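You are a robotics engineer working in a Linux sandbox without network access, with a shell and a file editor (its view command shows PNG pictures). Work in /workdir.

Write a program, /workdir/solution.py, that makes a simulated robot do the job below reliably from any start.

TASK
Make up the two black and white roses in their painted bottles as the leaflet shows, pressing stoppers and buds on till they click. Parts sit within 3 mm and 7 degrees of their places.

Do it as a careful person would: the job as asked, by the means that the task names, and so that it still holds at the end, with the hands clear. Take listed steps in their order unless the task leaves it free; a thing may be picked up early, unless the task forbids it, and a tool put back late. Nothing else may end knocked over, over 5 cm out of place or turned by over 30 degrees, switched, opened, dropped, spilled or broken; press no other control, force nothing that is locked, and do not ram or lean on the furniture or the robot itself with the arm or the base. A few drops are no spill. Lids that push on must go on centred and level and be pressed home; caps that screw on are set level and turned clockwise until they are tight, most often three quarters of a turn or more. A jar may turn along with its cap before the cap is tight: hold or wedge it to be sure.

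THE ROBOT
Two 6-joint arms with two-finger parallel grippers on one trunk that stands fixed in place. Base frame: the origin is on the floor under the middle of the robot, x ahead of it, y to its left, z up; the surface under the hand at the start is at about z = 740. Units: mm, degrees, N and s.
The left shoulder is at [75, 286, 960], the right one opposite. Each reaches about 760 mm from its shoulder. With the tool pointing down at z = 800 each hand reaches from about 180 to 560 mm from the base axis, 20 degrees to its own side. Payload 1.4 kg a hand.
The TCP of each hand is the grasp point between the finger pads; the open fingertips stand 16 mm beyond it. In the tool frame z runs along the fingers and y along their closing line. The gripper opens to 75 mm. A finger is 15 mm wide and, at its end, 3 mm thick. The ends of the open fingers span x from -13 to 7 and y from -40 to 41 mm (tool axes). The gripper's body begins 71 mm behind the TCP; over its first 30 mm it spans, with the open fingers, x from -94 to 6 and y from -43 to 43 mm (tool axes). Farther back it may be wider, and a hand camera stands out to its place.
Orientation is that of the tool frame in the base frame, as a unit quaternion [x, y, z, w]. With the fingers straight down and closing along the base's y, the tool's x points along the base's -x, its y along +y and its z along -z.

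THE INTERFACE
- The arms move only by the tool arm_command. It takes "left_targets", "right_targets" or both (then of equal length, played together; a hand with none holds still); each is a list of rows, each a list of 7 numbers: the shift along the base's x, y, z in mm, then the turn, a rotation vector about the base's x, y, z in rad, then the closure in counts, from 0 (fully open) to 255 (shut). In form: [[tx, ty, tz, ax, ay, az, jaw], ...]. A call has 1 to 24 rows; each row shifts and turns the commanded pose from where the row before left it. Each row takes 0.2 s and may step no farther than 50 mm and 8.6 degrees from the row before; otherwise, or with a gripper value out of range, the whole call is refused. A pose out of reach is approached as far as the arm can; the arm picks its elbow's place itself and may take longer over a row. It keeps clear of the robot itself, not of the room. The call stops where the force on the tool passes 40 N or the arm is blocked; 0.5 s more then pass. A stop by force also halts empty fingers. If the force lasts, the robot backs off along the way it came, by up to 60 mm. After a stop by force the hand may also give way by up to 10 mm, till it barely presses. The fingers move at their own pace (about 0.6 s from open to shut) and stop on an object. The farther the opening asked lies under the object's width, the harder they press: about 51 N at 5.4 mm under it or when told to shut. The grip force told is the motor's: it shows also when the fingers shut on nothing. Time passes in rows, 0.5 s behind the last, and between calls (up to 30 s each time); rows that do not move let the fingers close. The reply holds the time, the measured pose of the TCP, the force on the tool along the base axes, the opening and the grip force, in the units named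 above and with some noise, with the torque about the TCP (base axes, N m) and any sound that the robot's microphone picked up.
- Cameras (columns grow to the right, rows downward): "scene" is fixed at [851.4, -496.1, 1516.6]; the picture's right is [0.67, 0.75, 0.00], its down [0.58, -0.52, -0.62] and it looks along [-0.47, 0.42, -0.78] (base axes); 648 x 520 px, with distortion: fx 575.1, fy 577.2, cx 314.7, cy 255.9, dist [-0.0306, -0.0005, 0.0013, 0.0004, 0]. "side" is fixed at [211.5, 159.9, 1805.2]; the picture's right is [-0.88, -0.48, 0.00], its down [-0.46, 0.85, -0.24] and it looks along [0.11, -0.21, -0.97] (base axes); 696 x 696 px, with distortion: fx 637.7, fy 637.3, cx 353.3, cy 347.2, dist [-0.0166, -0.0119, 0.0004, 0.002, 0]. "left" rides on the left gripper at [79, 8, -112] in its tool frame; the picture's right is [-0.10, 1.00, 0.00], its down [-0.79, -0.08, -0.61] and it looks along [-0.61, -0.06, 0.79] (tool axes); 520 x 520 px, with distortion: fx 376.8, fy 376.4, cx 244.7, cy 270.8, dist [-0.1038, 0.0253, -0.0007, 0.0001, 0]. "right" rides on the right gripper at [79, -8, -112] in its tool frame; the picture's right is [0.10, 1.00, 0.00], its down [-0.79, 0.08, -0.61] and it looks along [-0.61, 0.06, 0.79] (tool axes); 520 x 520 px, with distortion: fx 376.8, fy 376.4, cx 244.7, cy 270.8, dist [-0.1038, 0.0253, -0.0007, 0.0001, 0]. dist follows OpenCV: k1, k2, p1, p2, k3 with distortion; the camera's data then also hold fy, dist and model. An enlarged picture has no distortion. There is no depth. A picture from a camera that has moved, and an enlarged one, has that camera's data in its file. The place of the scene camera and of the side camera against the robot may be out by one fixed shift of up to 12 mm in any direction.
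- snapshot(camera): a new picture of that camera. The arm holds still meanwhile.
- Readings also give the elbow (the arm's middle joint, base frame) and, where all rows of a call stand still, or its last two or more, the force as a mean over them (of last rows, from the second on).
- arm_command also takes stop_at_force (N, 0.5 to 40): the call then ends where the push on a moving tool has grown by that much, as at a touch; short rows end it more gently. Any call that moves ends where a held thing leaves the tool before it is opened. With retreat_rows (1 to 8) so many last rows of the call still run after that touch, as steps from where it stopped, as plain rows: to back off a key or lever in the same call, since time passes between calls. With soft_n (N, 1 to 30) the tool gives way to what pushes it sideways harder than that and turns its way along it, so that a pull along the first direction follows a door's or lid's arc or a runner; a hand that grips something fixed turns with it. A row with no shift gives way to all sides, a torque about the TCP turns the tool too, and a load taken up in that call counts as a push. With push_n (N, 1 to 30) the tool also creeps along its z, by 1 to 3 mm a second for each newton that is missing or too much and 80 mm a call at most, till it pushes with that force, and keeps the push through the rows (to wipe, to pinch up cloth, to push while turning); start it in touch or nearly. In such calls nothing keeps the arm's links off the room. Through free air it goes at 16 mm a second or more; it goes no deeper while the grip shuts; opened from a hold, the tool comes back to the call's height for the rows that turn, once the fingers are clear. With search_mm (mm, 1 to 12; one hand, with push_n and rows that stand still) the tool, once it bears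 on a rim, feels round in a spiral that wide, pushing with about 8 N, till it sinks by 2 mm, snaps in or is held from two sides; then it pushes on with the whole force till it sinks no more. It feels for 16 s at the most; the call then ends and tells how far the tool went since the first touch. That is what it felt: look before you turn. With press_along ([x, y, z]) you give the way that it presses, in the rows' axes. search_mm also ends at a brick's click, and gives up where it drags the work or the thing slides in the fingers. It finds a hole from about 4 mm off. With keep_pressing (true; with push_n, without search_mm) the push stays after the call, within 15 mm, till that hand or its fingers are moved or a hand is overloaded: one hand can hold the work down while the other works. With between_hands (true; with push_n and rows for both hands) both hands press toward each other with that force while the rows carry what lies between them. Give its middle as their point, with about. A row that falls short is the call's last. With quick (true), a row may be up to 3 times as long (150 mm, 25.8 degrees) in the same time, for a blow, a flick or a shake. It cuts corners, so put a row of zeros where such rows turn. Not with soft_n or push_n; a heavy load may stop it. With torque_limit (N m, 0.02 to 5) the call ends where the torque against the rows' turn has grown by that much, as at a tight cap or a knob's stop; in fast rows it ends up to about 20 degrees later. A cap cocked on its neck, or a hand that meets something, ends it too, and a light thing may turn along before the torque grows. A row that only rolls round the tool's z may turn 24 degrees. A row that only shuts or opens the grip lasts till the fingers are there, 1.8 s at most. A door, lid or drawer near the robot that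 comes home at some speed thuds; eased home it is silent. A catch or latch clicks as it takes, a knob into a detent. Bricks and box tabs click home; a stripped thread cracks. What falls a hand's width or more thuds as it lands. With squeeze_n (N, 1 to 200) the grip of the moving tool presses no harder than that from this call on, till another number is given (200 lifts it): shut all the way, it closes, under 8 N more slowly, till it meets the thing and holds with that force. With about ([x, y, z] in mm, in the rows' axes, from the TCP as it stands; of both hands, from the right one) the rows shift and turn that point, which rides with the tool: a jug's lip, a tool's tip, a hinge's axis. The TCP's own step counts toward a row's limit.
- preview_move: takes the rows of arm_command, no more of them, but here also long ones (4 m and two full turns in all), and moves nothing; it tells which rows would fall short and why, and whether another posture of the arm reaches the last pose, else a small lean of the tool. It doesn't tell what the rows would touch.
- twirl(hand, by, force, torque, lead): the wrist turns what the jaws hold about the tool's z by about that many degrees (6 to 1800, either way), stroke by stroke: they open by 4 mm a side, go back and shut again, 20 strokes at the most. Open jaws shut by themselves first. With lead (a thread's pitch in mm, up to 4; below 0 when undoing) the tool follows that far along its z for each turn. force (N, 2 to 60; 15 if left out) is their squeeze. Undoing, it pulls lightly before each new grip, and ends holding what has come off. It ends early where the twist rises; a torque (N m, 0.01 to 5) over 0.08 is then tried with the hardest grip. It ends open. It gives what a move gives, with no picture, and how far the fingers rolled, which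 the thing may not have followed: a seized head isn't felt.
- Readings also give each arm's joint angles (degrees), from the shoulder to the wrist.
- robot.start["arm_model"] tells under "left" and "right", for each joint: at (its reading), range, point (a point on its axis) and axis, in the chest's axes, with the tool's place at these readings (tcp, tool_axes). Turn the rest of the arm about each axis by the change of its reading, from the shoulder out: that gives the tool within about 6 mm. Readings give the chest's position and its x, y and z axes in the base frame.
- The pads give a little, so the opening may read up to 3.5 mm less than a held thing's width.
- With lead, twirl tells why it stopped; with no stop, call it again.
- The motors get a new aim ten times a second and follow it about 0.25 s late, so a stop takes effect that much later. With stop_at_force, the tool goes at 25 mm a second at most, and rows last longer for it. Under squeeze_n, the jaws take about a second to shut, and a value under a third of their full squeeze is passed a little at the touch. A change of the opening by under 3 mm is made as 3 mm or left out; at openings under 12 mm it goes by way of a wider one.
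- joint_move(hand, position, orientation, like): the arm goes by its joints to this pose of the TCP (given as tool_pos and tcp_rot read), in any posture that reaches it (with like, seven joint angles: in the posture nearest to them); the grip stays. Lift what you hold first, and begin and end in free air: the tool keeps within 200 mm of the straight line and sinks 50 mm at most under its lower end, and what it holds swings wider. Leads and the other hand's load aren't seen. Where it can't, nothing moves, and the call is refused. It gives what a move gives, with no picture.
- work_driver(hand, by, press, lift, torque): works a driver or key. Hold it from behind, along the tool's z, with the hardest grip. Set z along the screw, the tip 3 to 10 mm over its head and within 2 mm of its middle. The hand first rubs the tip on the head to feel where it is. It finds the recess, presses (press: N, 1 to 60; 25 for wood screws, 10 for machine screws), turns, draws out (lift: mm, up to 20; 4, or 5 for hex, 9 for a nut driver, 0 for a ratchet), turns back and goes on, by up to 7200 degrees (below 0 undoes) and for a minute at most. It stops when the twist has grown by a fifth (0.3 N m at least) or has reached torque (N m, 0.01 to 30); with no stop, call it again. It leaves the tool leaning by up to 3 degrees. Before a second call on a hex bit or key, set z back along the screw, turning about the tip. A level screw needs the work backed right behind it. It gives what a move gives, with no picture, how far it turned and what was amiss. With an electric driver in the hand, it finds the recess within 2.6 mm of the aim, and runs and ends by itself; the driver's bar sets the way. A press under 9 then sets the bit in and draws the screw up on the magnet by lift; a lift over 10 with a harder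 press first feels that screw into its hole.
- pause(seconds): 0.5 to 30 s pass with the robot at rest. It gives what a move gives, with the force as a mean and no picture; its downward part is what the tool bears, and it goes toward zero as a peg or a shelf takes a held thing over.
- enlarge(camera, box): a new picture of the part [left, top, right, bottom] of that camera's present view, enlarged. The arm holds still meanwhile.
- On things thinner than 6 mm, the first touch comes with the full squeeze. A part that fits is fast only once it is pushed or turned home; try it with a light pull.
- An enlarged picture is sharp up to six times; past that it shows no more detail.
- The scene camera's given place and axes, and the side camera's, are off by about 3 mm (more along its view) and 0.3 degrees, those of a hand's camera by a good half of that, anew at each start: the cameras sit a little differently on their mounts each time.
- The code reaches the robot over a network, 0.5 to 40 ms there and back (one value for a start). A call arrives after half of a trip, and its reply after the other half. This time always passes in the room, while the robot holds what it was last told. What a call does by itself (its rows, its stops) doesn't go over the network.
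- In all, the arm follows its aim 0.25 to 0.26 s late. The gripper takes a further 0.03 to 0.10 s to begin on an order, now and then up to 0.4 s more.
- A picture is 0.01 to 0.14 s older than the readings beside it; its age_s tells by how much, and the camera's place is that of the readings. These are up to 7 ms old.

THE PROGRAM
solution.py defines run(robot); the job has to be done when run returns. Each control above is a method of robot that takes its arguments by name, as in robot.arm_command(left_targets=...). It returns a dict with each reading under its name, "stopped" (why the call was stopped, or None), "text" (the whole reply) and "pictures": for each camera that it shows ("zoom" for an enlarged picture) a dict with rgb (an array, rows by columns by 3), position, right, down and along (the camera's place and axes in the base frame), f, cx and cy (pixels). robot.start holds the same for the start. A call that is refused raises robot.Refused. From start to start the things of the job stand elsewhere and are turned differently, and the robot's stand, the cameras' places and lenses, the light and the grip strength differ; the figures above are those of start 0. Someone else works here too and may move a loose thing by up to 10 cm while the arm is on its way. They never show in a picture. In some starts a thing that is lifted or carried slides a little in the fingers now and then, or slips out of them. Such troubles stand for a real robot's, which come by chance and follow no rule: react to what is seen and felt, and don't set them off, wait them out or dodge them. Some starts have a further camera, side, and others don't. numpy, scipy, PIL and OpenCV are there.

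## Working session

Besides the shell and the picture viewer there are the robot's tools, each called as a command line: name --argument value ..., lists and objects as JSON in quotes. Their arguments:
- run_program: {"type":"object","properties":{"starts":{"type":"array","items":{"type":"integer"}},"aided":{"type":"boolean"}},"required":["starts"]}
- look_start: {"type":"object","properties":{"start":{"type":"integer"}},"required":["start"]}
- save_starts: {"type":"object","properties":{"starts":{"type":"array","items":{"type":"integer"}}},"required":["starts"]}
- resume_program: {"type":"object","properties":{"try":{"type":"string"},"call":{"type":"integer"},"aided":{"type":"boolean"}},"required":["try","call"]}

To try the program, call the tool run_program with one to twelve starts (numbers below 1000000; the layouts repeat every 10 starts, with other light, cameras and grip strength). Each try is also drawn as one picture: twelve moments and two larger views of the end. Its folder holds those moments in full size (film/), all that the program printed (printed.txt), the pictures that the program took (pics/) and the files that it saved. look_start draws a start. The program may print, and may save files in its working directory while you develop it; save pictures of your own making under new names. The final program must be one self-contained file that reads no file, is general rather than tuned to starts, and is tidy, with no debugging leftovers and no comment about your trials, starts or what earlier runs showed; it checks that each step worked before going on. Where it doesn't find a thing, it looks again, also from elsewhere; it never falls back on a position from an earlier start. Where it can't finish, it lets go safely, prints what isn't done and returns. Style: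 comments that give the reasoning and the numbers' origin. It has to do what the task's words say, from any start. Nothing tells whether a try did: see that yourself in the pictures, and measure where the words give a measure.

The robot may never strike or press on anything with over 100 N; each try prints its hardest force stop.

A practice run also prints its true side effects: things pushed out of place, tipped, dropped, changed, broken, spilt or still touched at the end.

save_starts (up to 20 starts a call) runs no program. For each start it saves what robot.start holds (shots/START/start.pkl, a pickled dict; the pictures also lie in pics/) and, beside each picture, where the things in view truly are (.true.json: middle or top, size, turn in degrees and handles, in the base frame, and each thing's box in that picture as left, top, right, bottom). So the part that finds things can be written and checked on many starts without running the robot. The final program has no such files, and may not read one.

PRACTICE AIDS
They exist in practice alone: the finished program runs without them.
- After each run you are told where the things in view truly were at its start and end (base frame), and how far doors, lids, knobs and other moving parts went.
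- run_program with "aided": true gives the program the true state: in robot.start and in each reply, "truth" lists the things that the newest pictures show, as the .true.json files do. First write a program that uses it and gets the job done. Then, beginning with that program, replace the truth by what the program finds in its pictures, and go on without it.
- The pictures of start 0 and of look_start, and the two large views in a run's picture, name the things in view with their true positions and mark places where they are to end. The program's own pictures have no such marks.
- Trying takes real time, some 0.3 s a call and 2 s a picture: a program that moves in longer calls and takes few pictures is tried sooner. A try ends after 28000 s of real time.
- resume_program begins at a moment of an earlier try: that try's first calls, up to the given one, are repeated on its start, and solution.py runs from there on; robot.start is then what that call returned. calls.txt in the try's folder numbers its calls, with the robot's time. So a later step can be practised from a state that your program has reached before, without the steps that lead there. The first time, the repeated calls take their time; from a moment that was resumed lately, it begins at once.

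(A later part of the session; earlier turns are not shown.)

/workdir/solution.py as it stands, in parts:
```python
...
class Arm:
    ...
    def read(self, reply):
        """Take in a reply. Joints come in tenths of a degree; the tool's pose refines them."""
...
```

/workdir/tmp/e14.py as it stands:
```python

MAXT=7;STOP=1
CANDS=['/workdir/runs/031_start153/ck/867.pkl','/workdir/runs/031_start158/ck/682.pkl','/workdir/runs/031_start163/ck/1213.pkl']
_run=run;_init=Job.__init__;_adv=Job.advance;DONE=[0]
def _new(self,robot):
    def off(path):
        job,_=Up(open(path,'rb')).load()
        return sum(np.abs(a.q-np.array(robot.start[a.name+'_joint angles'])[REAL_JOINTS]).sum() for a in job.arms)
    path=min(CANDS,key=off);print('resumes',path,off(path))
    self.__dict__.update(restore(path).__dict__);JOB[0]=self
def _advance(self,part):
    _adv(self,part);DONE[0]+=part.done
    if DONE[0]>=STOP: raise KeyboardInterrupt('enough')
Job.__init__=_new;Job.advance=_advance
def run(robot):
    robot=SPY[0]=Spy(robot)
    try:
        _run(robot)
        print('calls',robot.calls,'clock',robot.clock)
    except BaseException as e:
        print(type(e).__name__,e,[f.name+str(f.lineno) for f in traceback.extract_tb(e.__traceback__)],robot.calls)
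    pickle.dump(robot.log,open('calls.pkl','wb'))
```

```bash
cd /workdir && cat src/m_work.py
```

```text
# --------------------------------------------------------------------------------------
# The work: looking, taking a part, putting it in its place and checking it there.
# --------------------------------------------------------------------------------------

POISE = 2.5         # mm over its hole or the stem's tip at which a part is finally lined up
PRESS_FIT = 6.0     # mm over its place at which a stopper or a bud is still loose


class Job:
    def __init__(self, robot):
        self.robot = robot
        self.arms = [Arm(robot, "left"), Arm(robot, "right")]
        for arm, other in (self.arms, self.arms[::-1]):
            arm.other = other
        self.bench = Bench()
        self.rng = np.random.default_rng(0)
        self.plan = None
        self.stale = False          # whether the base may have been moved since it was last found

    # ---- moving about ----

    def space(self, arm, others_way=()):
        other, solids = arm.other, self.bench.solids() + [LOW_GROUND]
        if other.held:
            solids += [hull.at(other.tool @ other.held.grip) for hull in other.held.kind.hulls]
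        load = carry(arm.held.grip, arm.held.kind.skin) if arm.held else None
        return Space(arm, solids, other, load=load, others_way=others_way)

    def move(self, arm, q, rest=4):
        arm.trim()
        if arm.calls > 40:
            arm.take_up()
        for margin in (14, 25, 25):
            if arm.go(self.space(arm).path(q, self.rng, margin), rest):
                return
        raise Trouble("the %s arm is stopped on its way" % arm.name)

    def park(self, arm):
        if not arm.parked:
            try:
                self.move(arm, PARKED, 0)
            except Trouble:
                if arm.other.held:
                    raise
                # The other arm may be what shuts it in.
                self.move(arm.other, PARKED, 0)
                self.move(arm, PARKED, 0)

    def back_off(self, arm):
        """Draw an empty hand back, or raise a full one, till it is in free air."""
        across, _, along = arm.tool[:3, :3].T
        ways = [Z] if arm.held else unit([-along, across - along, -across - along, across, -across, Z])
        poses = shifted(arm.tool, np.arange(0, 130, 8)[:, None, None] * ways)
        gaps = self.space(arm).gaps(arm.errors.joints(poses).reshape(-1, 6)).reshape(poses.shape[:2])
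        if arm.held:
            gaps[0] = min(gaps[0], gaps[gaps > -50].min(initial=0))      # its load may be in a hole or on the stem
        free = np.logical_and.accumulate(gaps > np.minimum(gaps[0], 3) - 1)
        best = np.unravel_index(np.argmax(np.where(free, np.minimum(gaps, 12), -99)), gaps.shape)
        if best[0]:
            arm.glide(poses[best])

    # ---- looking ----

    def look(self, arm, point=None, width=None):
        view = arm.look(point, width)
        view.screens += arm.other.solids()
        return view

    def watch(self, arm, targets, rate, others_way=()):
        """Take a hand to where its camera sees the targets: for each of some things, points in it.
        rate gives a cost to each direction from which it might look."""
        middle, other = np.vstack(list(targets.values())).mean(0), arm.other
        arm.trim()
        q, cameras = arm.vantages(np.tile(middle, (8000, 1)), (180, 380), self.rng)
        space = self.space(arm, others_way)
        valid = space.within_limits(q)
        q, eyes = q[valid], cameras[valid, :3, 3]
        costs = rate(unit(eyes - middle)) + 0.07 * norm(eyes - middle) + 0.04 * np.abs(q - arm.q).max(1)
        order = np.argsort(costs)[:1200]
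        order = order[space.gaps(q[order]) > 16][:80]
        screens = {*self.bench.screens(), *targets, self.bench.leaflet, *other.solids()}
        centres, radii = Space(other, []).spheres(other.q)
        for i in order:
            for thing, points in targets.items():
                costs[i] += 60 * np.any([screen.hides(eyes[i], points) for screen in screens - {thing}], 0).mean()
            offsets = centres[radii > 13] - eyes[i]
            in_line = norm(np.cross(offsets, unit(middle - eyes[i]))) < radii[radii > 13]
            costs[i] += 80 * (in_line & (norm(offsets) < norm(middle - eyes[i]))).any()
        for i in sorted(order, key=costs.__getitem__)[:4]:
            try:
                return self.move(arm, q[i])
            except Trouble:
                continue
        raise Trouble("the %s hand finds no place to look from" % arm.name)

    def first_look(self):
        """Survey the bench, calibrate both arms on it and find everything."""
        bench = self.bench
        for arm in self.arms:
            arm.take_up()
        # The base is rich in features that both hands can see, and it is where exactness counts.
        views = survey(self.arms, UNSEEN, 19, bench.base.last_seen, self.rng)
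        points = adjust(self.arms, views, feature_tracks(views))
        balance_colours(self.arms, views)
        for view in views:
            view.doubt = 0.4
        find_base(bench.base, views)
        bench.board, bench.leaflet = bench.base.T, find_leaflet(points)
        find_parts(bench, views, bench.parts)
        note("survey", views=views, points=points)

    def search(self, part):
        """Survey the bench anew, from other places, for a part that is not where it was. True if found."""
        bench = self.bench
        for arm in self.arms:
            arm.trim()
        views = survey(self.arms, bench.solids() + UNSEEN[:1], 15, part.last_seen, self.rng)
        before, self.stale = bench.base.T, False
        find_base(bench.base, views)
        for other in bench.parts:
            if other.done:
                other.T = bench.base.T @ inv(before) @ other.T
        find_parts(bench, views, [other for other in bench.parts if not other.done])
        note("survey", views=views, missing=str([str(p) for p in bench.parts if p.T is None]))
        return part.T is not None

    def search_host(self, part):
        """Look from three sides at the place of a part that was last seen over it. True if the part is there."""
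        travel = self.bench.travel(part)
        middle = carry(self.bench.place_of(part), part.shape.middle + travel / 2 * Z)
        if norm((part.last_seen - middle)[:2]) > 90 or part.last_seen[2] < middle[2] - travel / 2 - 10:
            return False
        arm, views = self.arms[int(middle[1] < self.bench.base.middle[1])], []
        self.park(arm.other)
        for way in ([-1, arm.side, 0.7], [0, -arm.side, 1.5], [0.6, arm.side, 1.3]):
            self.watch(arm, {part.host: middle[None]}, lambda sights: 0.8 * angle(sights, way))
            views.append(self.look(arm, middle, travel + 2 * part.shape.radius + 35))
        find_at_host(self.bench, part, views, self.rng)
        return part.T is not None

    def lost(self, part):
        part.last_seen, part.T = part.middle, None
        return Trouble("the %s is not where it should be" % part)

    def inspect(self, part):
        """Look at a loose part closely, from several sides."""
        arm = self.arms[int(part.middle[1] < 0)]
        self.park(arm.other)
        ways = [[-0.6, 1, 1.3], [-0.6, -1, 1.3]]
        if part.kind is BUD:
            # Only its ends, a hole and a spiral, tell clearly which way it lies. If it stands, its taper does.
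            along = part.T[:3, 2] if abs(part.T[2, 2]) < 0.7 else Y
            ways = [Z, 0.6 * Z + along, 0.6 * Z - along]
        views = []
        for way in ways:
            self.watch(arm, {part: carry(part.T, part.kind.skin[:8])}, lambda sights: 0.8 * angle(sights, way))
            views.append(self.look(arm, part.middle, 2 * part.shape.radius + 30))
        ends = [np.eye(4), BUD.end_over_end] if part.kind is BUD else [np.eye(4)]
        tries = [Part(part.kind, part.colour, part.T @ end) for end in ends]
        for guess in tries:
            fit_part(guess, views, self.bench.screens([part]), 2.5)
        best = max(tries, key=lambda guess: guess.support + 0.04 * guess.T[2, 2])
        note("inspect", best, *views, support=[guess.support for guess in tries], moved=best.middle - part.middle, tilt=angle(best.T[:3, 2], Z))
        if best.support < FOUND:
            raise self.lost(part)
        part.T = best.T
        if part.kind is PLATE:
            # Its outline is the same four ways round; the likeliest is the nearest to how it stood in its holder.
            poses = [best.T @ end @ pose(about(Z, half)) for end in (np.eye(4), PLATE.end_over_end) for half in (0, 180)]
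            part.T = min(poses, key=lambda T: norm(step_to(self.bench.board, T)[3:]))

    # ---- taking ----

    def approach(self, arm, part, grasp, opening):
        """Bring the fingers to a pose on the part, looking once more on the way."""
        self.park(arm.other)
        arm.set_gap(opening, 0)
        ways = arm.errors.joints(backed(part.T @ grasp, np.arange(45, 140, 10)[:, None]))
        self.move(arm, ways[np.argmax(np.minimum(self.space(arm).gaps(ways), 16))])
        before = part.T
        view = self.look(arm, part.middle, 2 * part.shape.radius + 25)
        fit([part], [view], [loose([2, 2, 0.7], 2, 4)], self.bench.screens([part]), reach=5)
        note("approach", part, view, support=part.support, seen=part.seen, moved=step_to(before, part.T))
        if part.support < 0.8 * FOUND and part.seen[0] > 0.15:
            part.T = before
            raise self.lost(part)
        arm.glide(backed(part.T @ grasp, 2), 2)
        arm.settle(part.T @ grasp, 10 * Z, 1.0, tries=10)
        note("at grasp", miss=step_to(arm.tool, part.T @ grasp))
        if norm(step_to(arm.tool, part.T @ grasp)[:3]) > 7.5:      # shutting now would only flick it away
            raise Trouble("the fingers cannot get round the %s" % part)

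    def take(self, part, plan):
        arm, width = plan.arm, plan.hold.width
        self.approach(arm, part, plan.grasp, plan.opening)
        arm.set_gap(0, 8, squeeze_n=part.kind.squeeze)
        note("shut", gap=arm.gap, grip=arm.grip)
        if not 0.75 * width - 1.5 < arm.gap < width + 3:
            arm.set_gap(plan.opening)
            raise Trouble("the fingers did not close on the %s" % part)
        arm.held, arm.held_gap, part.grip = part, arm.gap, inv(arm.tool) @ part.T
        # The fingers centre the part and square it to their pads.
        spot, axis = carry(part.grip, np.mean(plan.hold.heights) * Z), part.grip[:3, 2]
        part.grip = pose(swing(axis, axis * [1, 0, 1]), spot * [1, 0, 1]) @ shifted(part.grip, -spot)

    def lift(self, arm, part):
        # One that did not sit right in its place has to come all the way out of it.
        inside = self.bench.is_due(part) and norm(step_to(self.mouth_pose(part), part.T)[:2]) < 8
        arm.glide(shifted(arm.tool, (HOVER + self.depth(arm, part) if inside else LIFT) * Z))

    @staticmethod
    def grip_spread(arm):
        """Between flat pads a part can slide, and swing about the closing line, more than anything else."""
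        axes = block_diag(*[arm.tool[:3, :3]] * 2)
        return axes @ np.diag(np.array([2.5, 1, 2.5, 2, 6, 2]) ** 2) @ axes.T

    def check_grip(self, arm):
        """See how the part lies in the fingers. False if it cannot be made out."""
        part, tool = arm.held, arm.tool
        part.T = tool @ part.grip
        view = self.look(arm, part.middle, 2 * part.shape.radius + 30)
        view.doubt = 0.3
        tries = []
        slides = np.arange(0, max(0.6 * part.kind.length, 20), 8)
        for slide, swung in [*itertools.product(slides, [0]), *itertools.product((0, 8), (20, -20, 40, -40))]:
            slid = pose(about(Y, swung), (TIP - 5) * Z - slide * tool[2, :3]) @ pose(p=(5 - TIP) * Z)
            tries.append(Body(part.shape, tool @ slid @ part.grip, part.tint))
            fit(tries[-1:], [view], [self.grip_spread(arm)], reach=6)
            if tries[0].support > 0.5:
                break
        best = max(tries, key=lambda body: body.support + 0.08 * (body is tries[0]))
        moved = step_to(part.grip, inv(tool) @ best.T) #dev
        if best.support > 0.8 * FOUND:
            part.T, part.grip = best.T, inv(tool) @ best.T
        note("grip", part, view, support=[tries[0].support, best.support], seen=best.seen, moved=moved, gap=arm.gap)
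        return best.support > 0.8 * FOUND

    def let_go(self, arm, at):
        """Leave the part at that pose. The fingers open as far as gives them most room on both sides."""
        part, arm.held, least = arm.held, None, min(self.plan.hold.width + LET_GO, OPEN)
        arm.relax()
        things = [solid for solid in self.bench.solids() if solid.high[2] > BOARD_TOP + 3]
        for _ in range(3):
            arm.set_gap(least)
            if arm.gap > least - 2.5:
                break
            # They have met the petals round them from within, so they have to let go higher up.
            arm.set_gap(arm.held_gap)
            arm.settle(shifted(arm.tool, 3.5 * Z), 10 * Z, 1.0, tries=6)
        part.T, part.grip = at, None
        way = backed(arm.tool, np.array([0, 8, 20, 40])[:, None])
        wider = itertools.takewhile(lambda gap: gap <= OPEN and Planner.gaps(arm, way[:1], things, gap)[0] > 2,
                                    least + np.array([4, 9, 15]))
        best = max([least, *wider], key=lambda gap: Planner.gaps(arm, way, things + part.solids(), gap).min())
        if best > least:
            arm.set_gap(best)
        arm.glide(way[-1] if Planner.gaps(arm, way[-1:], things, best)[0] > -1 else way[-2])
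        self.back_off(arm)

    def set_down(self, arm, at, height=0.0):
        """From over a spot on the bench, let go of the held part so many mm above its pose there."""
        goal = shifted(at @ inv(arm.held.grip), height * Z)
        arm.glide(shifted(goal, 1 * Z), 2)
        arm.settle(goal, arm.held.grip[:3, 3], (3, 3, 1), tries=6)
        self.let_go(arm, at)

    def set_aside(self, arm, plan, height=0.0):
        self.park(arm.other)
        self.move(arm, arm.errors.joints(shifted(plan.goal @ inv(arm.held.grip), (height + LIFT) * Z)), 0)
        self.set_down(arm, plan.goal, height)

    def is_shaky(self, arm, part):
        """Whether the grip on the part should be bettered before it is carried. After a few tries it has to do."""
        shaky = part.shaky_grips < 4 and self.plan.hold.is_shaky(part.grip, arm.gap)
        part.shaky_grips += shaky
        return shaky

    def shuffle(self, arm, part):
        """Move a part that is only just held out into the open, to be gripped anew. False if there is no way."""
        found = self.planner(part).shuffle(arm, self.plan.hold)
        note("shuffle", part, to=found[1][:3, 3] - part.T[:3, 3] if found else None)
        if found:
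            for tool in found[0]:
                arm.glide(tool, 2, spacing=5)
            self.set_down(arm, found[1], 1)
        return bool(found)

    # ---- putting in place ----

    def mouth_pose(self, part):
        """The pose nearest to its present one in which the part's foot is just at its hole's mouth."""
< truncated lines 294-321 >
...f.bench.screens(things),
                        reach=3 + 5 * scale, starts=14)
            supports, seen = np.array([(body.supports, body.seen) for body in bodies]).transpose(1, 0, 2)
            fits.append(((supports * np.minimum(seen, 0.2)).sum() * 0.9 ** len(fits), bodies, slips, supports, seen))
            if not ((supports < FOUND) & (seen > 0.1)).any():
                break
        _, bodies, slips, supports, seen = max(fits, key=lambda entry: entry[0])
        back = host.T @ inv(bodies[1].T)
        shown = (supports > FOUND) & (seen > 0.04)
        note("compare", part, *views, bodies=bodies, support=supports, seen=seen, fits=len(fits), moved=step_to(part.T, bodies[0].T),
             host=step_to(*(shifted(T, T[:3, :3] @ (part.seat[:3, 3] + self.bench.travel(part) * Z)) for T in (host.T, bodies[1].T))), slip=slips[-1])
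        return back @ bodies[0].T, (back, back @ pose(p=-slips[-1])), shown[0], shown[1:].any(0)

    def adopt(self, arm, part, T, corrections):
        for looker, correction in zip((arm, arm.other), corrections):
            looker.trim(correction)
        part.T = T
        if arm.held:
            part.grip = inv(arm.tool) @ T

    def triangulate(self, arm, part, targets, frame, spread, slope, others_way=()):
        """Find a part against its host, the other hand looking on from as many places as it takes
        till two views from differing sides show both. frame: the middle and width of the pictures."""
        others, good = [], [carry(arm.tool @ arm.errors.mount, 0 * Z)]
        for _ in range(4):
            sides = unit((np.reshape(good, (-1, 3)) - frame[0]) * [1, 1, 0])

            def rate(ways):
                cost = 60 * ((unit(ways * [1, 1, 0]) @ sides.T) ** 2).sum(1) + 0.3 * np.abs(90 - angle(ways, Z) - slope)
                return cost + sum(50 * np.exp(-angle(ways, view.eye - frame[0]) / 20) for view in others)

            self.watch(arm.other, targets, rate, others_way)
            others.append(self.look(arm.other, *frame))
            views = [self.look(arm, *frame), *others]
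            T, corrections, shows_part, shows_host = self.compare(part, views, spread, (1, 2))
            good = [view.eye for view, both in zip(views, shows_part & shows_host) if both]
            if any(30 < angle(*((np.array(pair) - frame[0]) * [1, 1, 0])) < 150 for pair in itertools.combinations(good, 2)):
                return self.adopt(arm, part, T, corrections)
            if len(others) > 1 and not shows_part.any():
                break
        self.stale |= not shows_host.any()
        raise Trouble("the %s cannot be made out against the %s" % (part, part.host))

    def frame(self, arm, part):
        """The middle and width of pictures that show a held part and the mouth under it."""
        part.T = arm.tool @ part.grip
        mouth, top = self.mouth_pose(part)[:3, 3], carry(part.T, min(part.kind.length, 45) * Z)
        low = mouth - (20 if part.host.kind is STEM else 14) * Z
        return (top + low) / 2, max(norm(top - low) + 16, np.ptp(part.shape.vertices[:, :2]) + 20)

    def hover(self, arm, part, plan):
        """Hold the part a little over its hole or the stem's tip, and measure where it is."""
        arm.take_up()
        frame = self.frame(arm, part)
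        mouth = self.mouth_pose(part)[:3, 3]
        depths = [1, 3, 6] if part.host.kind is STEM else [-1]
        targets = {part: carry(part.T, np.outer([1, 6], Z)), part.host: mouth - np.outer(depths, Z)}
        way = arm.line_to(plan.goal @ inv(part.grip), spacing=35)
        self.triangulate(arm, part, targets, frame, self.grip_spread(arm), 35 if part.host.kind is BASE else 22, way)

    def line_up(self, arm, part, depth, play):
        """Poise the part so that a dip takes it through the middle of the ledge at that depth."""
        within = max(0.22, 0.35 * play)
        turned_within = np.array((1, 1, 0.4) if part.kind is PLATE else (1.3, 1.3, 2.0))
        poise = 1.6 if depth else POISE
        for attempt in range(5):
            ledge = shifted(self.mouth_pose(part), -depth * Z)
            down = arm.effect(ledge[:3, 3])[:3, 1]
            goal = shifted(ledge, poise * down / down[2]) @ inv(part.grip)
            if norm(step_to(arm.tool, goal)[:3]) > 8:
                arm.glide(shifted(goal, 3 * Z), 1)
            ok = arm.settle(goal, part.grip[:3, 3], (within, within, 0.45 * poise), turned_within, down)
            arm.play([], 2)
            note("settled", ok=ok, miss=step_to(goal @ part.grip, arm.tool @ part.grip))
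            frame = self.frame(arm, part)
            views = [self.look(looker, *frame) for looker in (arm, arm.other)]
            T, corrections, shows_part, _ = self.compare(part, views, self.grip_spread(arm), (0.2, 1))
            if not shows_part.any():
                return False
            self.adopt(arm, part, T, corrections)
            miss = step_to(shifted(self.mouth_pose(part), -depth * Z), part.T)
            note("lined", miss=miss, aim=miss[:3] - down * miss[2] / down[2])
            # A dip that fails does no harm, so the demands are eased from one look to the next.
            aimed = miss[2] < poise + 2 and norm(miss[:3] - down * miss[2] / down[2]) < 1.4 * within + 0.13 * attempt
            if miss[2] < -1.5 or aimed and (np.abs(miss[3:]) < (1.4 + 0.25 * attempt) * turned_within).all():
                return True
        return False

    def depth(self, arm, part):
        """How far a held part has gone in."""
        part.T = arm.tool @ part.grip
        return self.mouth_pose(part)[2, 3] - part.T[2, 3]

    def enter(self, arm, part):
        """Work the part past each ledge. A light dip shows whether it is over the hole."""
        for depth, play in part.kind.ledges:
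            beyond, dips = 4.5 if depth == part.kind.ledges[-1][0] else 2.8, 5 if play < 1 else 2
            while self.depth(arm, part) < depth + 0.55 * beyond:
                if not dips or not self.line_up(arm, part, depth, play):
                    return False
                arm.dip(part.grip[:3, 3], depth + beyond - self.depth(arm, part))
                note("dipped", force=arm.force, off=step_to(self.mouth_pose(part), part.T), passed=self.depth(arm, part) > depth + 0.55 * beyond)
                arm.relax()
                dips -= 1
        return True

    def lower(self, arm, part, drop):
        """Run the part down to so far above its place, in steps short enough to do no harm if it jams."""
        axis, mouth = part.host.T[:3, 2], self.mouth_pose(part)
        end, stalls = self.bench.travel(part) - drop, 0
        while (depth := self.depth(arm, part)) < end - 2.5:
            arm.glide(shifted(mouth, -min(depth + 16, end) * axis) @ inv(part.grip), 2, spacing=4)
            note("down", force=arm.force, off=step_to(shifted(mouth, -min(depth + 16, end) * axis), arm.tool @ part.grip))
            if self.depth(arm, part) < min(depth + 6, end - 2.5):
                stalls += 1
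                if stalls > 3:
                    return False
                eased = shifted(mouth, (1 - self.depth(arm, part)) * axis) @ inv(part.grip)
                arm.settle(eased, part.grip[:3, 3], (0.5, 0.5, 2), (1, 1, 2), tries=6)
                arm.dip(part.grip[:3, 3], min(4, end - self.depth(arm, part)))
        return True

    def press(self, arm, part):
        """Press a stopper or a bud home while it is still in the fingers. The click ends this."""
        self.park(arm.other)
        arm.set_gap(0, 5, squeeze_n=200)
        arm.held_gap = arm.gap
        for _ in range(3):
            seat = self.seated_pose(part)
            height = np.clip(self.bench.travel(part) - self.depth(arm, part) + 1, 0, PRESS_FIT)
            arm.settle(shifted(seat, height * Z) @ inv(part.grip), part.grip[:3, 3], (0.7, 0.7, 1.5), (1.3, 1.3, 3), tries=8)
            arm.dip(part.grip[:3, 3], self.bench.travel(part) - self.depth(arm, part) + 1.5)
            note("landed", off=step_to(seat, arm.tool @ part.grip), gap=arm.gap)
            arm.push_down(seat[:3, 3] + part.kind.length / 4 * Z, 34)
            note("pressed", off=step_to(seat, arm.tool @ part.grip), gap=arm.gap)

    def put_in(self, arm, part, plan):
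        """Bring a held part to its place and let go of it there; a stopper or a bud only once it has clicked."""
        above = shifted(plan.goal, (self.bench.travel(part) + HOVER) * Z)
        # Where petals stand round the fingers, it is let go a little higher than need be.
        drop = PRESS_FIT if part.kind in PRESSED else plan.drop + 1.5 * (plan.drop > 1)
        self.park(arm.other)
        self.move(arm, arm.errors.joints(above @ inv(part.grip)))
        arm.pressing, arm.clicked = part.kind in PRESSED, False
        try:
            for _ in range(3):
                self.hover(arm, part, plan)
                if self.enter(arm, part) and self.lower(arm, part, drop):
                    if not arm.pressing:
                        break
                    self.press(arm, part)
                arm.glide(shifted(self.mouth_pose(part), HOVER * Z) @ inv(part.grip))
            else:
                raise Trouble("the %s would not go in" % part)
        except Click:
            pass
            note("click", off=step_to(self.seated_pose(part), arm.tool @ part.grip), force=arm.force, gap=arm.gap)
        finally:
            arm.pressing = False
        part.T = arm.tool @ part.grip
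        self.let_go(arm, self.seated_pose(part))

    def sits_right(self, part):
        miss = step_to(self.seated_pose(part), part.T)
        note("check", part, off=miss, tilt=angle(part.T[:3, 2], Z))
        return norm(miss[:3]) < 3.5 and norm(miss[3:]) < 6

    def check(self, arm, part):
        """See from two sides that the part sits in its place."""
        frame = part.middle, 2 * part.shape.radius + 50
        try:
            self.triangulate(arm, part, {part: carry(part.T, part.kind.skin[:10])}, frame, loose([2.5, 2.5, 3.5], 3, 6), 35)
        except Trouble:
            raise self.lost(part) from None
        if not self.sits_right(part):
            raise Trouble("the %s does not sit right" % part)

    # ---- the whole of one part ----

    def planner(self, part):
        return Planner(self.bench, part, self.arms, self.rng)

    def advance(self, part):
        """Take the part one stage further; it is done when it sits in its place."""
        note("attempt", part)
        for arm in self.arms:
            self.back_off(arm)
        arm = next((arm for arm in self.arms if arm.held), None)
        fresh = arm is None
        if fresh:
            if part.T is None and self.bench.is_due(part) and self.search_host(part):
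                part.done = part.kind not in PRESSED and self.sits_right(part)
                if part.done:
                    return
            elif (part.T is None or self.stale) and not self.search(part):
                raise Trouble("the %s is not in sight" % part)
            else:
                self.inspect(part)
            try:
                self.plan = self.planner(part).plan()
            except Trouble:
                neighbour = self.bench.is_due(part) and self.bench.neighbour(part)
                if not neighbour:
                    raise
                return self.advance(neighbour)      # its turn has not come, so it is only moved out of the way
            arm = self.plan.arm
            note("plan", part, arm=arm.name, pitch=np.degrees(np.arctan2(self.plan.grasp[2, 0], -self.plan.grasp[2, 2])), width=self.plan.hold.width, opening=self.plan.opening, drop=self.plan.drop, cost=self.plan.cost, goal=self.plan.goal[:3, 3], tilt=angle(self.plan.goal[:3, 2], Z))
            self.take(part, self.plan)
            if self.is_shaky(arm, part) and self.shuffle(arm, part):
                return
            self.lift(arm, part)
        part = arm.held
        known = self.check_grip(arm)
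        sound = fresh and known and not self.is_shaky(arm, part)
        slid = step_to(inv(self.plan.grasp), part.grip)
        if not (sound and norm(slid[:3]) < 4 and norm(slid[3:]) < 8):
            self.plan = self.planner(part).onward(arm, self.plan.hold, sound or part.kind is PLATE)
            note("replan", drop=self.plan.drop, cost=self.plan.cost, goal=self.plan.goal[:3, 3], slid=slid)
        if self.plan.drop is None:
            return self.set_aside(arm, self.plan, 0 if known else 8)
        self.put_in(arm, part, self.plan)
        seated = part.T
        try:
            self.check(arm, part)
        except Trouble:
            # A click tells that it is home. So does its lying nowhere about, if the petals hide it.
            if part.kind not in PRESSED and (part.T is not None or part.host.kind is not STEM or self.search(part)):
                raise
            part.T = seated
        part.done = True

    def persist(self, step, goal_met, attempts=16):
        """Repeat a step, through whatever goes wrong, till its goal is met. False if it never is."""
        for attempt in range(attempts + 1):
            try:
                if goal_met():
                    return True
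                if attempt < attempts:
                    step()
            except (Trouble, self.robot.Refused, ValueError) as mishap:      # the last: a fit that degenerates
                print("Trying again:", mishap)
                note("TROUBLE", what=repr(mishap), where=str([f.name + str(f.lineno) for f in traceback.extract_tb(mishap.__traceback__)][1:]))
        return False

    def hands_free(self):
        return not any(arm.held for arm in self.arms)

    def work(self):
        """Do all that can be done, in the leaflet's order."""
        bench = self.bench
        if not self.persist(self.first_look, lambda: bench.board is not None, 3):
            return
        for part in bench.parts[1:] * (not bench.parts[0].done):
            self.persist(lambda: self.advance(part),
                         lambda: self.hands_free() and (part.T is None or not self.planner(part).will_be_shut_in()), 4)
        for part in bench.parts:
            if not self.persist(lambda: self.advance(part), lambda: part.done):
                return

    def withdraw(self):
        """Put down whatever is still held, and take both hands well away."""
        for arm in self.arms:
            self.back_off(arm)
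        for arm in self.arms:
            if arm.held:
                self.check_grip(arm)
                self.set_aside(arm, self.planner(arm.held).onward(arm, self.plan.hold, False))
        for arm in self.arms:
            self.park(arm)


def run(robot):
    job = Job(robot)
    try:
        job.work()
    finally:
        if job.bench.board is not None:
            job.persist(job.withdraw, lambda: job.hands_free() and all(arm.parked for arm in job.arms), 4)
        undone = [str(part) for part in job.bench.parts if not part.done]
        print("Not in place: " + ", ".join(undone) if undone else "Both roses are made up.")
```

```bash
cd /workdir && cat src/l_grip.py; ./build.sh tmp/spy.py tmp/e14.py; python3 -c "import ast;ast.parse(open('solution.py').read())"; tail -5 solution.py
```

```text
# --------------------------------------------------------------------------------------
# Choosing a grip. Thousands of random ones are sifted by reach and by clearance.
# --------------------------------------------------------------------------------------

HOVER = 14.0        # mm over its hole or the stem's tip at which a part is first looked at
LET_GO = 6.0        # mm by which the fingers open to let go
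LIFT = 45.0         # mm by which a part is raised from the bench before it is carried
SKIM = 7.0          # the same for one that is only just held; from there it cannot land upside down


def backed(T, distance):
    """Tool poses drawn back along the fingers."""
    return shifted(T, -distance * T[..., :3, 2])


class Plan:
    """How one arm takes a part and where it lets go of it.

    grasp: the tool in the part's frame.  opening: of the fingers as they come.  goal: the part's
    pose at the end.  drop: how far above its place it must be let go for the fingers to stay
    clear; None if it is only set aside, to be gripped anew.
    """

    def __init__(self, cost, arm, hold, grasp, opening, goal, drop=None):
        self.cost, self.arm, self.hold, self.grasp = cost, arm, hold, grasp
        self.opening, self.goal, self.drop = opening, goal, drop


class Planner:
    """Plans for one part on the bench as it stands."""

    def __init__(self, bench, part, arms, rng):
        self.bench, self.arms, self.part, self.kind, self.rng = bench, arms, part, part.kind, rng
        self.solids = bench.solids([part])
        self.floors = [solid for solid in self.solids if solid.high[2] < BOARD_TOP + 3]
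        self.things = [solid for solid in self.solids if solid not in self.floors]
        self.graze = 0.0        # mm by which the fingertips may seem to cut into the bench as they take it

    @cached_property
    def later(self):
        """The planner for the time when the part's turn has come."""
        return Planner(*self.bench.when_due(self.part), self.arms, self.rng)

    @staticmethod
    def strain(arm, poses):
        """A cost for little room at the joints' ends, which corrections need; inf out of reach."""
        q = arm.errors.joints(poses)
        room = np.minimum(q - np.maximum(arm.limits[:, 0], [-180, -180, 45, -180, 0, -180]), arm.limits[:, 1] - q).min(-1)
        return np.where(Space(arm, []).within_limits(q), np.maximum(18 - room, 0), np.inf)

    @staticmethod
    def gaps(arm, poses, solids, opening):
        q = arm.errors.joints(poses)
        return Space(arm, solids, gap=opening).gaps(q.reshape(-1, 6), 12.0).reshape(q.shape[:-1])

    def access(self, arm, poses, opening, graze=0.0):
        """A cost for little room round the fingers as they come to tool poses; inf if there is none."""
        room, height = np.zeros(len(poses)), self.gaps(arm, poses, self.floors, opening) + graze
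        rows = np.flatnonzero(height > 0.5)
        way = [backed(poses[rows], d) for d in (0, 8, 20, 45, 70)] + [shifted(poses[rows], d * Z) for d in (20, LIFT)]
        room[rows] = self.gaps(arm, np.stack(way), self.things, opening).min(0)
        return np.where(room > 1, 40 / np.maximum(room, 1) + 12 / np.maximum(height, 0.5), np.inf)

    def room(self, poses):
        """How far the part, at each of the poses, is from what stands on the bench."""
        return clearance([solid for solid in self.things if solid.high[2] > BOARD_TOP], carry(poses, self.kind.skin), 0.0)

    def takes(self, arm, hold, T, grasps, costs, enough):
        """The rows of the grasps that work on the part at T, with their openings and costs."""
        picks = T @ grasps
        costs = costs + 0.7 * self.strain(arm, picks) + 0.1 * angle(picks[:, :3, 2], -Z)
        order = np.argsort(costs)[:np.isfinite(costs).sum()]
        gripped = [self.kind.hulls[hold.hull]]
        beside = [hull for hull in self.kind.hulls if hull not in gripped]
        # If it seems sunk into the bench, that is lower just here than the arms make it.
        graze = self.graze - np.clip(clearance(self.floors, carry(T, self.kind.rim)[None], 0.0)[0], -2, 0)
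        found = np.zeros((0, 3))
        # In a tight spot the fingers open less, and may brush a leaf of the part itself.
        for spare, tested, brush in ((16, 4 * enough, 1), (16, 12 * enough, 1), (7, 40 * enough, -2)):
            opening, tight = min(hold.width + spare, OPEN), np.zeros(len(grasps))
            tips = hand_spheres(opening, arm.side)[:6]
            rows = order[clearance(self.floors, carry(picks[order], tips[:, :3]), tips[:, 3]) + graze > 0.5]
            rows = np.setdiff1d(rows[:tested], found[:, 0])
            for hulls, gap, need in ((beside, hold.width, brush), (beside, opening, brush), (gripped, opening, 2)):
                hand = hand_spheres(gap, arm.side)
                room = clearance(hulls, carry(grasps[rows], hand[:, :3]), hand[:, 3])
                tight[rows] = np.maximum(tight[rows], 2 - room)
                rows = rows[room > need]
            totals = costs[rows] + self.access(arm, picks[rows], opening, graze) + 16 - spare + 20 * tight[rows]
            found = np.vstack([found, np.c_[rows, np.full(len(rows), opening), totals][np.isfinite(totals)]])
            if len(found) >= enough:
                break
        return found[:, 0].astype(int), found[:, 1], found[:, 2]

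    def placings(self, arm, hold, grasps, costs, T=None):
        """Plans that bring the part to its place: from the pose T, or as it is held if there is none."""
        travel = self.bench.travel(self.part)
        step = {PLATE: 0, SPRIG: 180}.get(self.kind, 1)         # between the turns that it may have
        goals = self.bench.place_of(self.part) @ pose(about(Z, step * self.rng.integers(360, size=len(grasps))))
        places = goals @ grasps
        costs = costs + 1.5 * self.strain(arm, np.stack([places, shifted(places, (travel + HOVER) * Z)])).sum(0)
        if T is None:
            rows = np.argsort(costs)[:min(np.isfinite(costs).sum(), 150)]
            openings, costs, need = 0 * rows, costs[rows], -0.5
        else:
            (rows, openings, costs), need = self.takes(arm, hold, T, grasps, costs, 40), 1
        heights, opening = np.r_[0.5:14:2, np.linspace(15, travel + HOVER, 2 + int(travel / 12))], hold.width + LET_GO
        clear = self.gaps(arm, shifted(places[rows], heights[:, None, None] * Z), self.solids, opening) > need
        drops = heights[np.argmax(np.logical_and.accumulate(clear[::-1])[::-1], 0)]
        leaving = np.stack([backed(shifted(places[rows], drops[:, None] * Z), d) for d in (8, 20, 45)])
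        leaving = self.gaps(arm, leaving, self.solids, opening) > need - 0.5
        good = clear[-1] & leaving[:2].all(0) & (drops < (1 if self.kind in PRESSED else min(travel - 6, 13 - need)))
        costs = costs + 1.2 * drops + 60 * ~leaving[2]
        return [Plan(costs[i], arm, hold, grasps[rows[i]], openings[i], goals[rows[i]], drops[i])
                for i in np.flatnonzero(good)]

    def direct(self, T):
        """The best plan that takes the part from T straight to its place, or None."""
        plans = [plan for hold, arm in itertools.product(self.kind.holds, self.arms)
                 for plan in self.placings(arm, hold, *hold.grasps(self.rng, 6000, False), T)]
        return min(plans, key=lambda plan: plan.cost, default=None)

    def set_downs(self, arm, hold, grasps, openings, costs):
        """Plans that leave the part, held by one of the grasps, at rest on a free spot of the board."""
        rng, count = self.rng, 12000
        # On its thin edges the plate would fall over.
        rests = np.array([X, -X]) if self.kind is PLATE else np.vstack([-Z, self.kind.rests])
        if self.part.T[2, 2] < -0.5 and hold.secure:
            # No hand can turn it over all the way. Left on the edge of its rim, it falls the rest of it.
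            rests = np.vstack([rests, self.kind.topples])
        # The fingers have to come from above, and lie about level with each other.
        odds = (grasps[:, :3, 2] @ rests.T > 0.35) * np.exp(-(grasps[:, :3, 1] @ rests.T / 0.2) ** 2) + 1e-9
        odds[:, 0] *= 5
        which, rest = np.unravel_index(rng.choice(odds.size, count, p=odds.ravel() / odds.sum()), odds.shape)
        downs = rests[rest]
        R = about(Z, rng.uniform(0, 360, count)) @ swing(downs, -Z)
        spots = rng.uniform([-95, 150, 0.8], [110, 320, 0.8], (count, 3))        # beside the roses, on the board
        spots[::2, 1] *= -1
        spots = carry(self.bench.board, spots)
        spots -= R @ self.kind.shape.middle * [1, 1, 0] + np.outer((R[:, 2] @ self.kind.rim.T).min(1), Z)
        goals = pose(R, spots)
        puts = goals @ grasps[which]
        costs = costs[which] + 0.7 * self.strain(arm, puts) + 0.1 * angle(puts[:, :3, 2], -Z)
        # The more room it has there, the more ways there are to grip it.
        rows = np.flatnonzero(np.isfinite(costs))
        room = self.room(goals[rows])
        costs[rows] += np.where(room > 8, 30 - room, np.inf)
        plans = []
        for upright in (True, False):
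            own = np.where((R[:, 2, 2] > 0.99) == upright, costs + rng.uniform(0, 15, count), np.inf)
            rows = np.argsort(own)[:min(np.isfinite(own).sum(), 200)]
            totals = costs[rows] + self.access(arm, puts[rows], hold.width + LET_GO)
            plans += [Plan(total, arm, hold, grasps[which[row]], openings[which[row]], goals[row])
                      for row, total in zip(rows, totals) if total < np.inf][:12]
        return plans

    def best_set_down(self, plans):
        """The plan after which the part is easiest to put in its place, or else nearest upright.
        Its cost is raised by that of what follows."""
        plans = sorted(plans, key=lambda plan: plan.cost + 0.2 * angle(plan.goal[:3, 2], Z))
        tried = []
        for plan in plans[:24]:
            after = self.later.direct(plan.goal)
            plan.cost += after.cost if after else 200 + angle(plan.goal[:3, 2], Z)
            tried.append(plan)
            if sum(plan.cost < 200 for plan in tried) >= 3:
                break
        if not tried:
            raise Trouble("no grip reaches the %s" % self.part)
        return min(tried, key=lambda plan: plan.cost)

    def grips(self, count=30000):
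        """For each arm and hold, the grasps of any pitch that reach the part, their openings and costs."""
        for hold, arm in itertools.product(self.kind.holds, self.arms):
            grasps, costs = hold.grasps(self.rng, count, True)
            rows, openings, costs = self.takes(arm, hold, self.part.T, grasps, costs, 150)
            if len(rows):
                yield arm, hold, grasps[rows], openings, costs

    def choice(self):
        return max((len(grasps) for _, _, grasps, _, _ in self.grips()), default=0)

    def will_be_shut_in(self):
        """Whether the roses will bar nearly all grasps by the time that the part's turn has come."""
        if norm(self.part.middle - self.bench.base.middle) > 230:
            return False
        later = self.later.choice()
        return later < 25 and self.choice() > 3 * later + 10

    def plan(self):
        part, due = self.part, self.bench.is_due(self.part)
        if self.kind is SLEEVE:
            # Its ends are alike: whichever suits better is the top.
            ends = [(self.later.direct(T), T) for T in (part.T, part.T @ SLEEVE.end_over_end)]
            part.T = min(ends, key=lambda end: end[0].cost if end[0] else 999 - end[1][2, 2])[1]
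        direct = self.direct(part.T) if due else None
        # For a tapering part, two easy grips are better than one that has no room to spare.
        if direct and (direct.cost < 50 or not direct.hold.secure):
            return direct
        if self.kind is PLATE:      # once it lies flat, no grip on it can stand it in its slot
            raise Trouble("no grip reaches the %s" % part)
        count = 30000 if self.choice() > 60 else 250000         # few grasps fit in an awkward spot
        for self.graze in (0.0, 1.5, 3.0):      # the arm is soft enough to rest a fingertip on the board
            plans = [plan for grips in self.grips(count) for plan in self.set_downs(*grips)]
            if plans or direct:
                break
        if direct and not plans:
            return direct
        aside = self.best_set_down(plans)
        return direct if direct and direct.cost < aside.cost else aside

    def shuffle(self, arm, hold):
        """A low way, without a turn, that takes the held part to the nearest roomy spot on the board:
        the tool's poses at its two ends and the part's pose on that spot. None if there is none."""
        part, board, count = self.part, self.bench.board, 1500
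        rim = carry(inv(board) @ part.T, self.kind.rim)
        shifts = np.c_[self.rng.uniform(-110, 110, (count, 2)), np.full(count, 0.8 - rim[:, 2].min())]
        inland = np.minimum(rim.min(0) + shifts - BOARD.low, BOARD.high - rim.max(0) - shifts)[:, :2].min(1)
        shifts = shifts @ board[:3, :3].T
        room = np.minimum(inland, self.room(shifted(part.T, shifts)))
        costs = np.where(room > 8, 0.25 * norm(shifts) - room, np.inf) + 0.7 * self.strain(arm, shifted(arm.tool, shifts))
        space = Space(arm, self.solids, load=carry(part.grip, self.kind.skin))
        for shift in shifts[np.argsort(costs)[:min(np.isfinite(costs).sum(), 200)]]:
            way = shifted(arm.tool, np.linspace(0 * Z, shift * [1, 1, 0], 10) + (max(shift[2], 0) + SKIM) * Z)
            letting_go = self.access(arm, shifted(arm.tool, shift[None]), hold.width + LET_GO, 2.0)[0]
            if shift[2] > -15 and letting_go < np.inf and space.gaps(arm.errors.joints(way[1:])).min() > 2:
                return way[[0, -1]], shifted(part.T, shift)

    def onward(self, arm, hold, to_place):
        """A plan for the part as the arm now holds it."""
        grasps = np.tile(inv(self.part.grip), (400, 1, 1))
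        plans = self.placings(arm, hold, grasps, np.zeros(400)) if to_place and self.bench.is_due(self.part) else []
        if plans:
            return min(plans, key=lambda plan: plan.cost)
        return self.best_set_down(self.set_downs(arm, hold, grasps[:1], [0], np.zeros(1)))
        _run(robot)
        print('calls',robot.calls,'clock',robot.clock)
    except BaseException as e:
        print(type(e).__name__,e,[f.name+str(f.lineno) for f in traceback.extract_tb(e.__traceback__)],robot.calls)
    pickle.dump(robot.log,open('calls.pkl','wb'))
```

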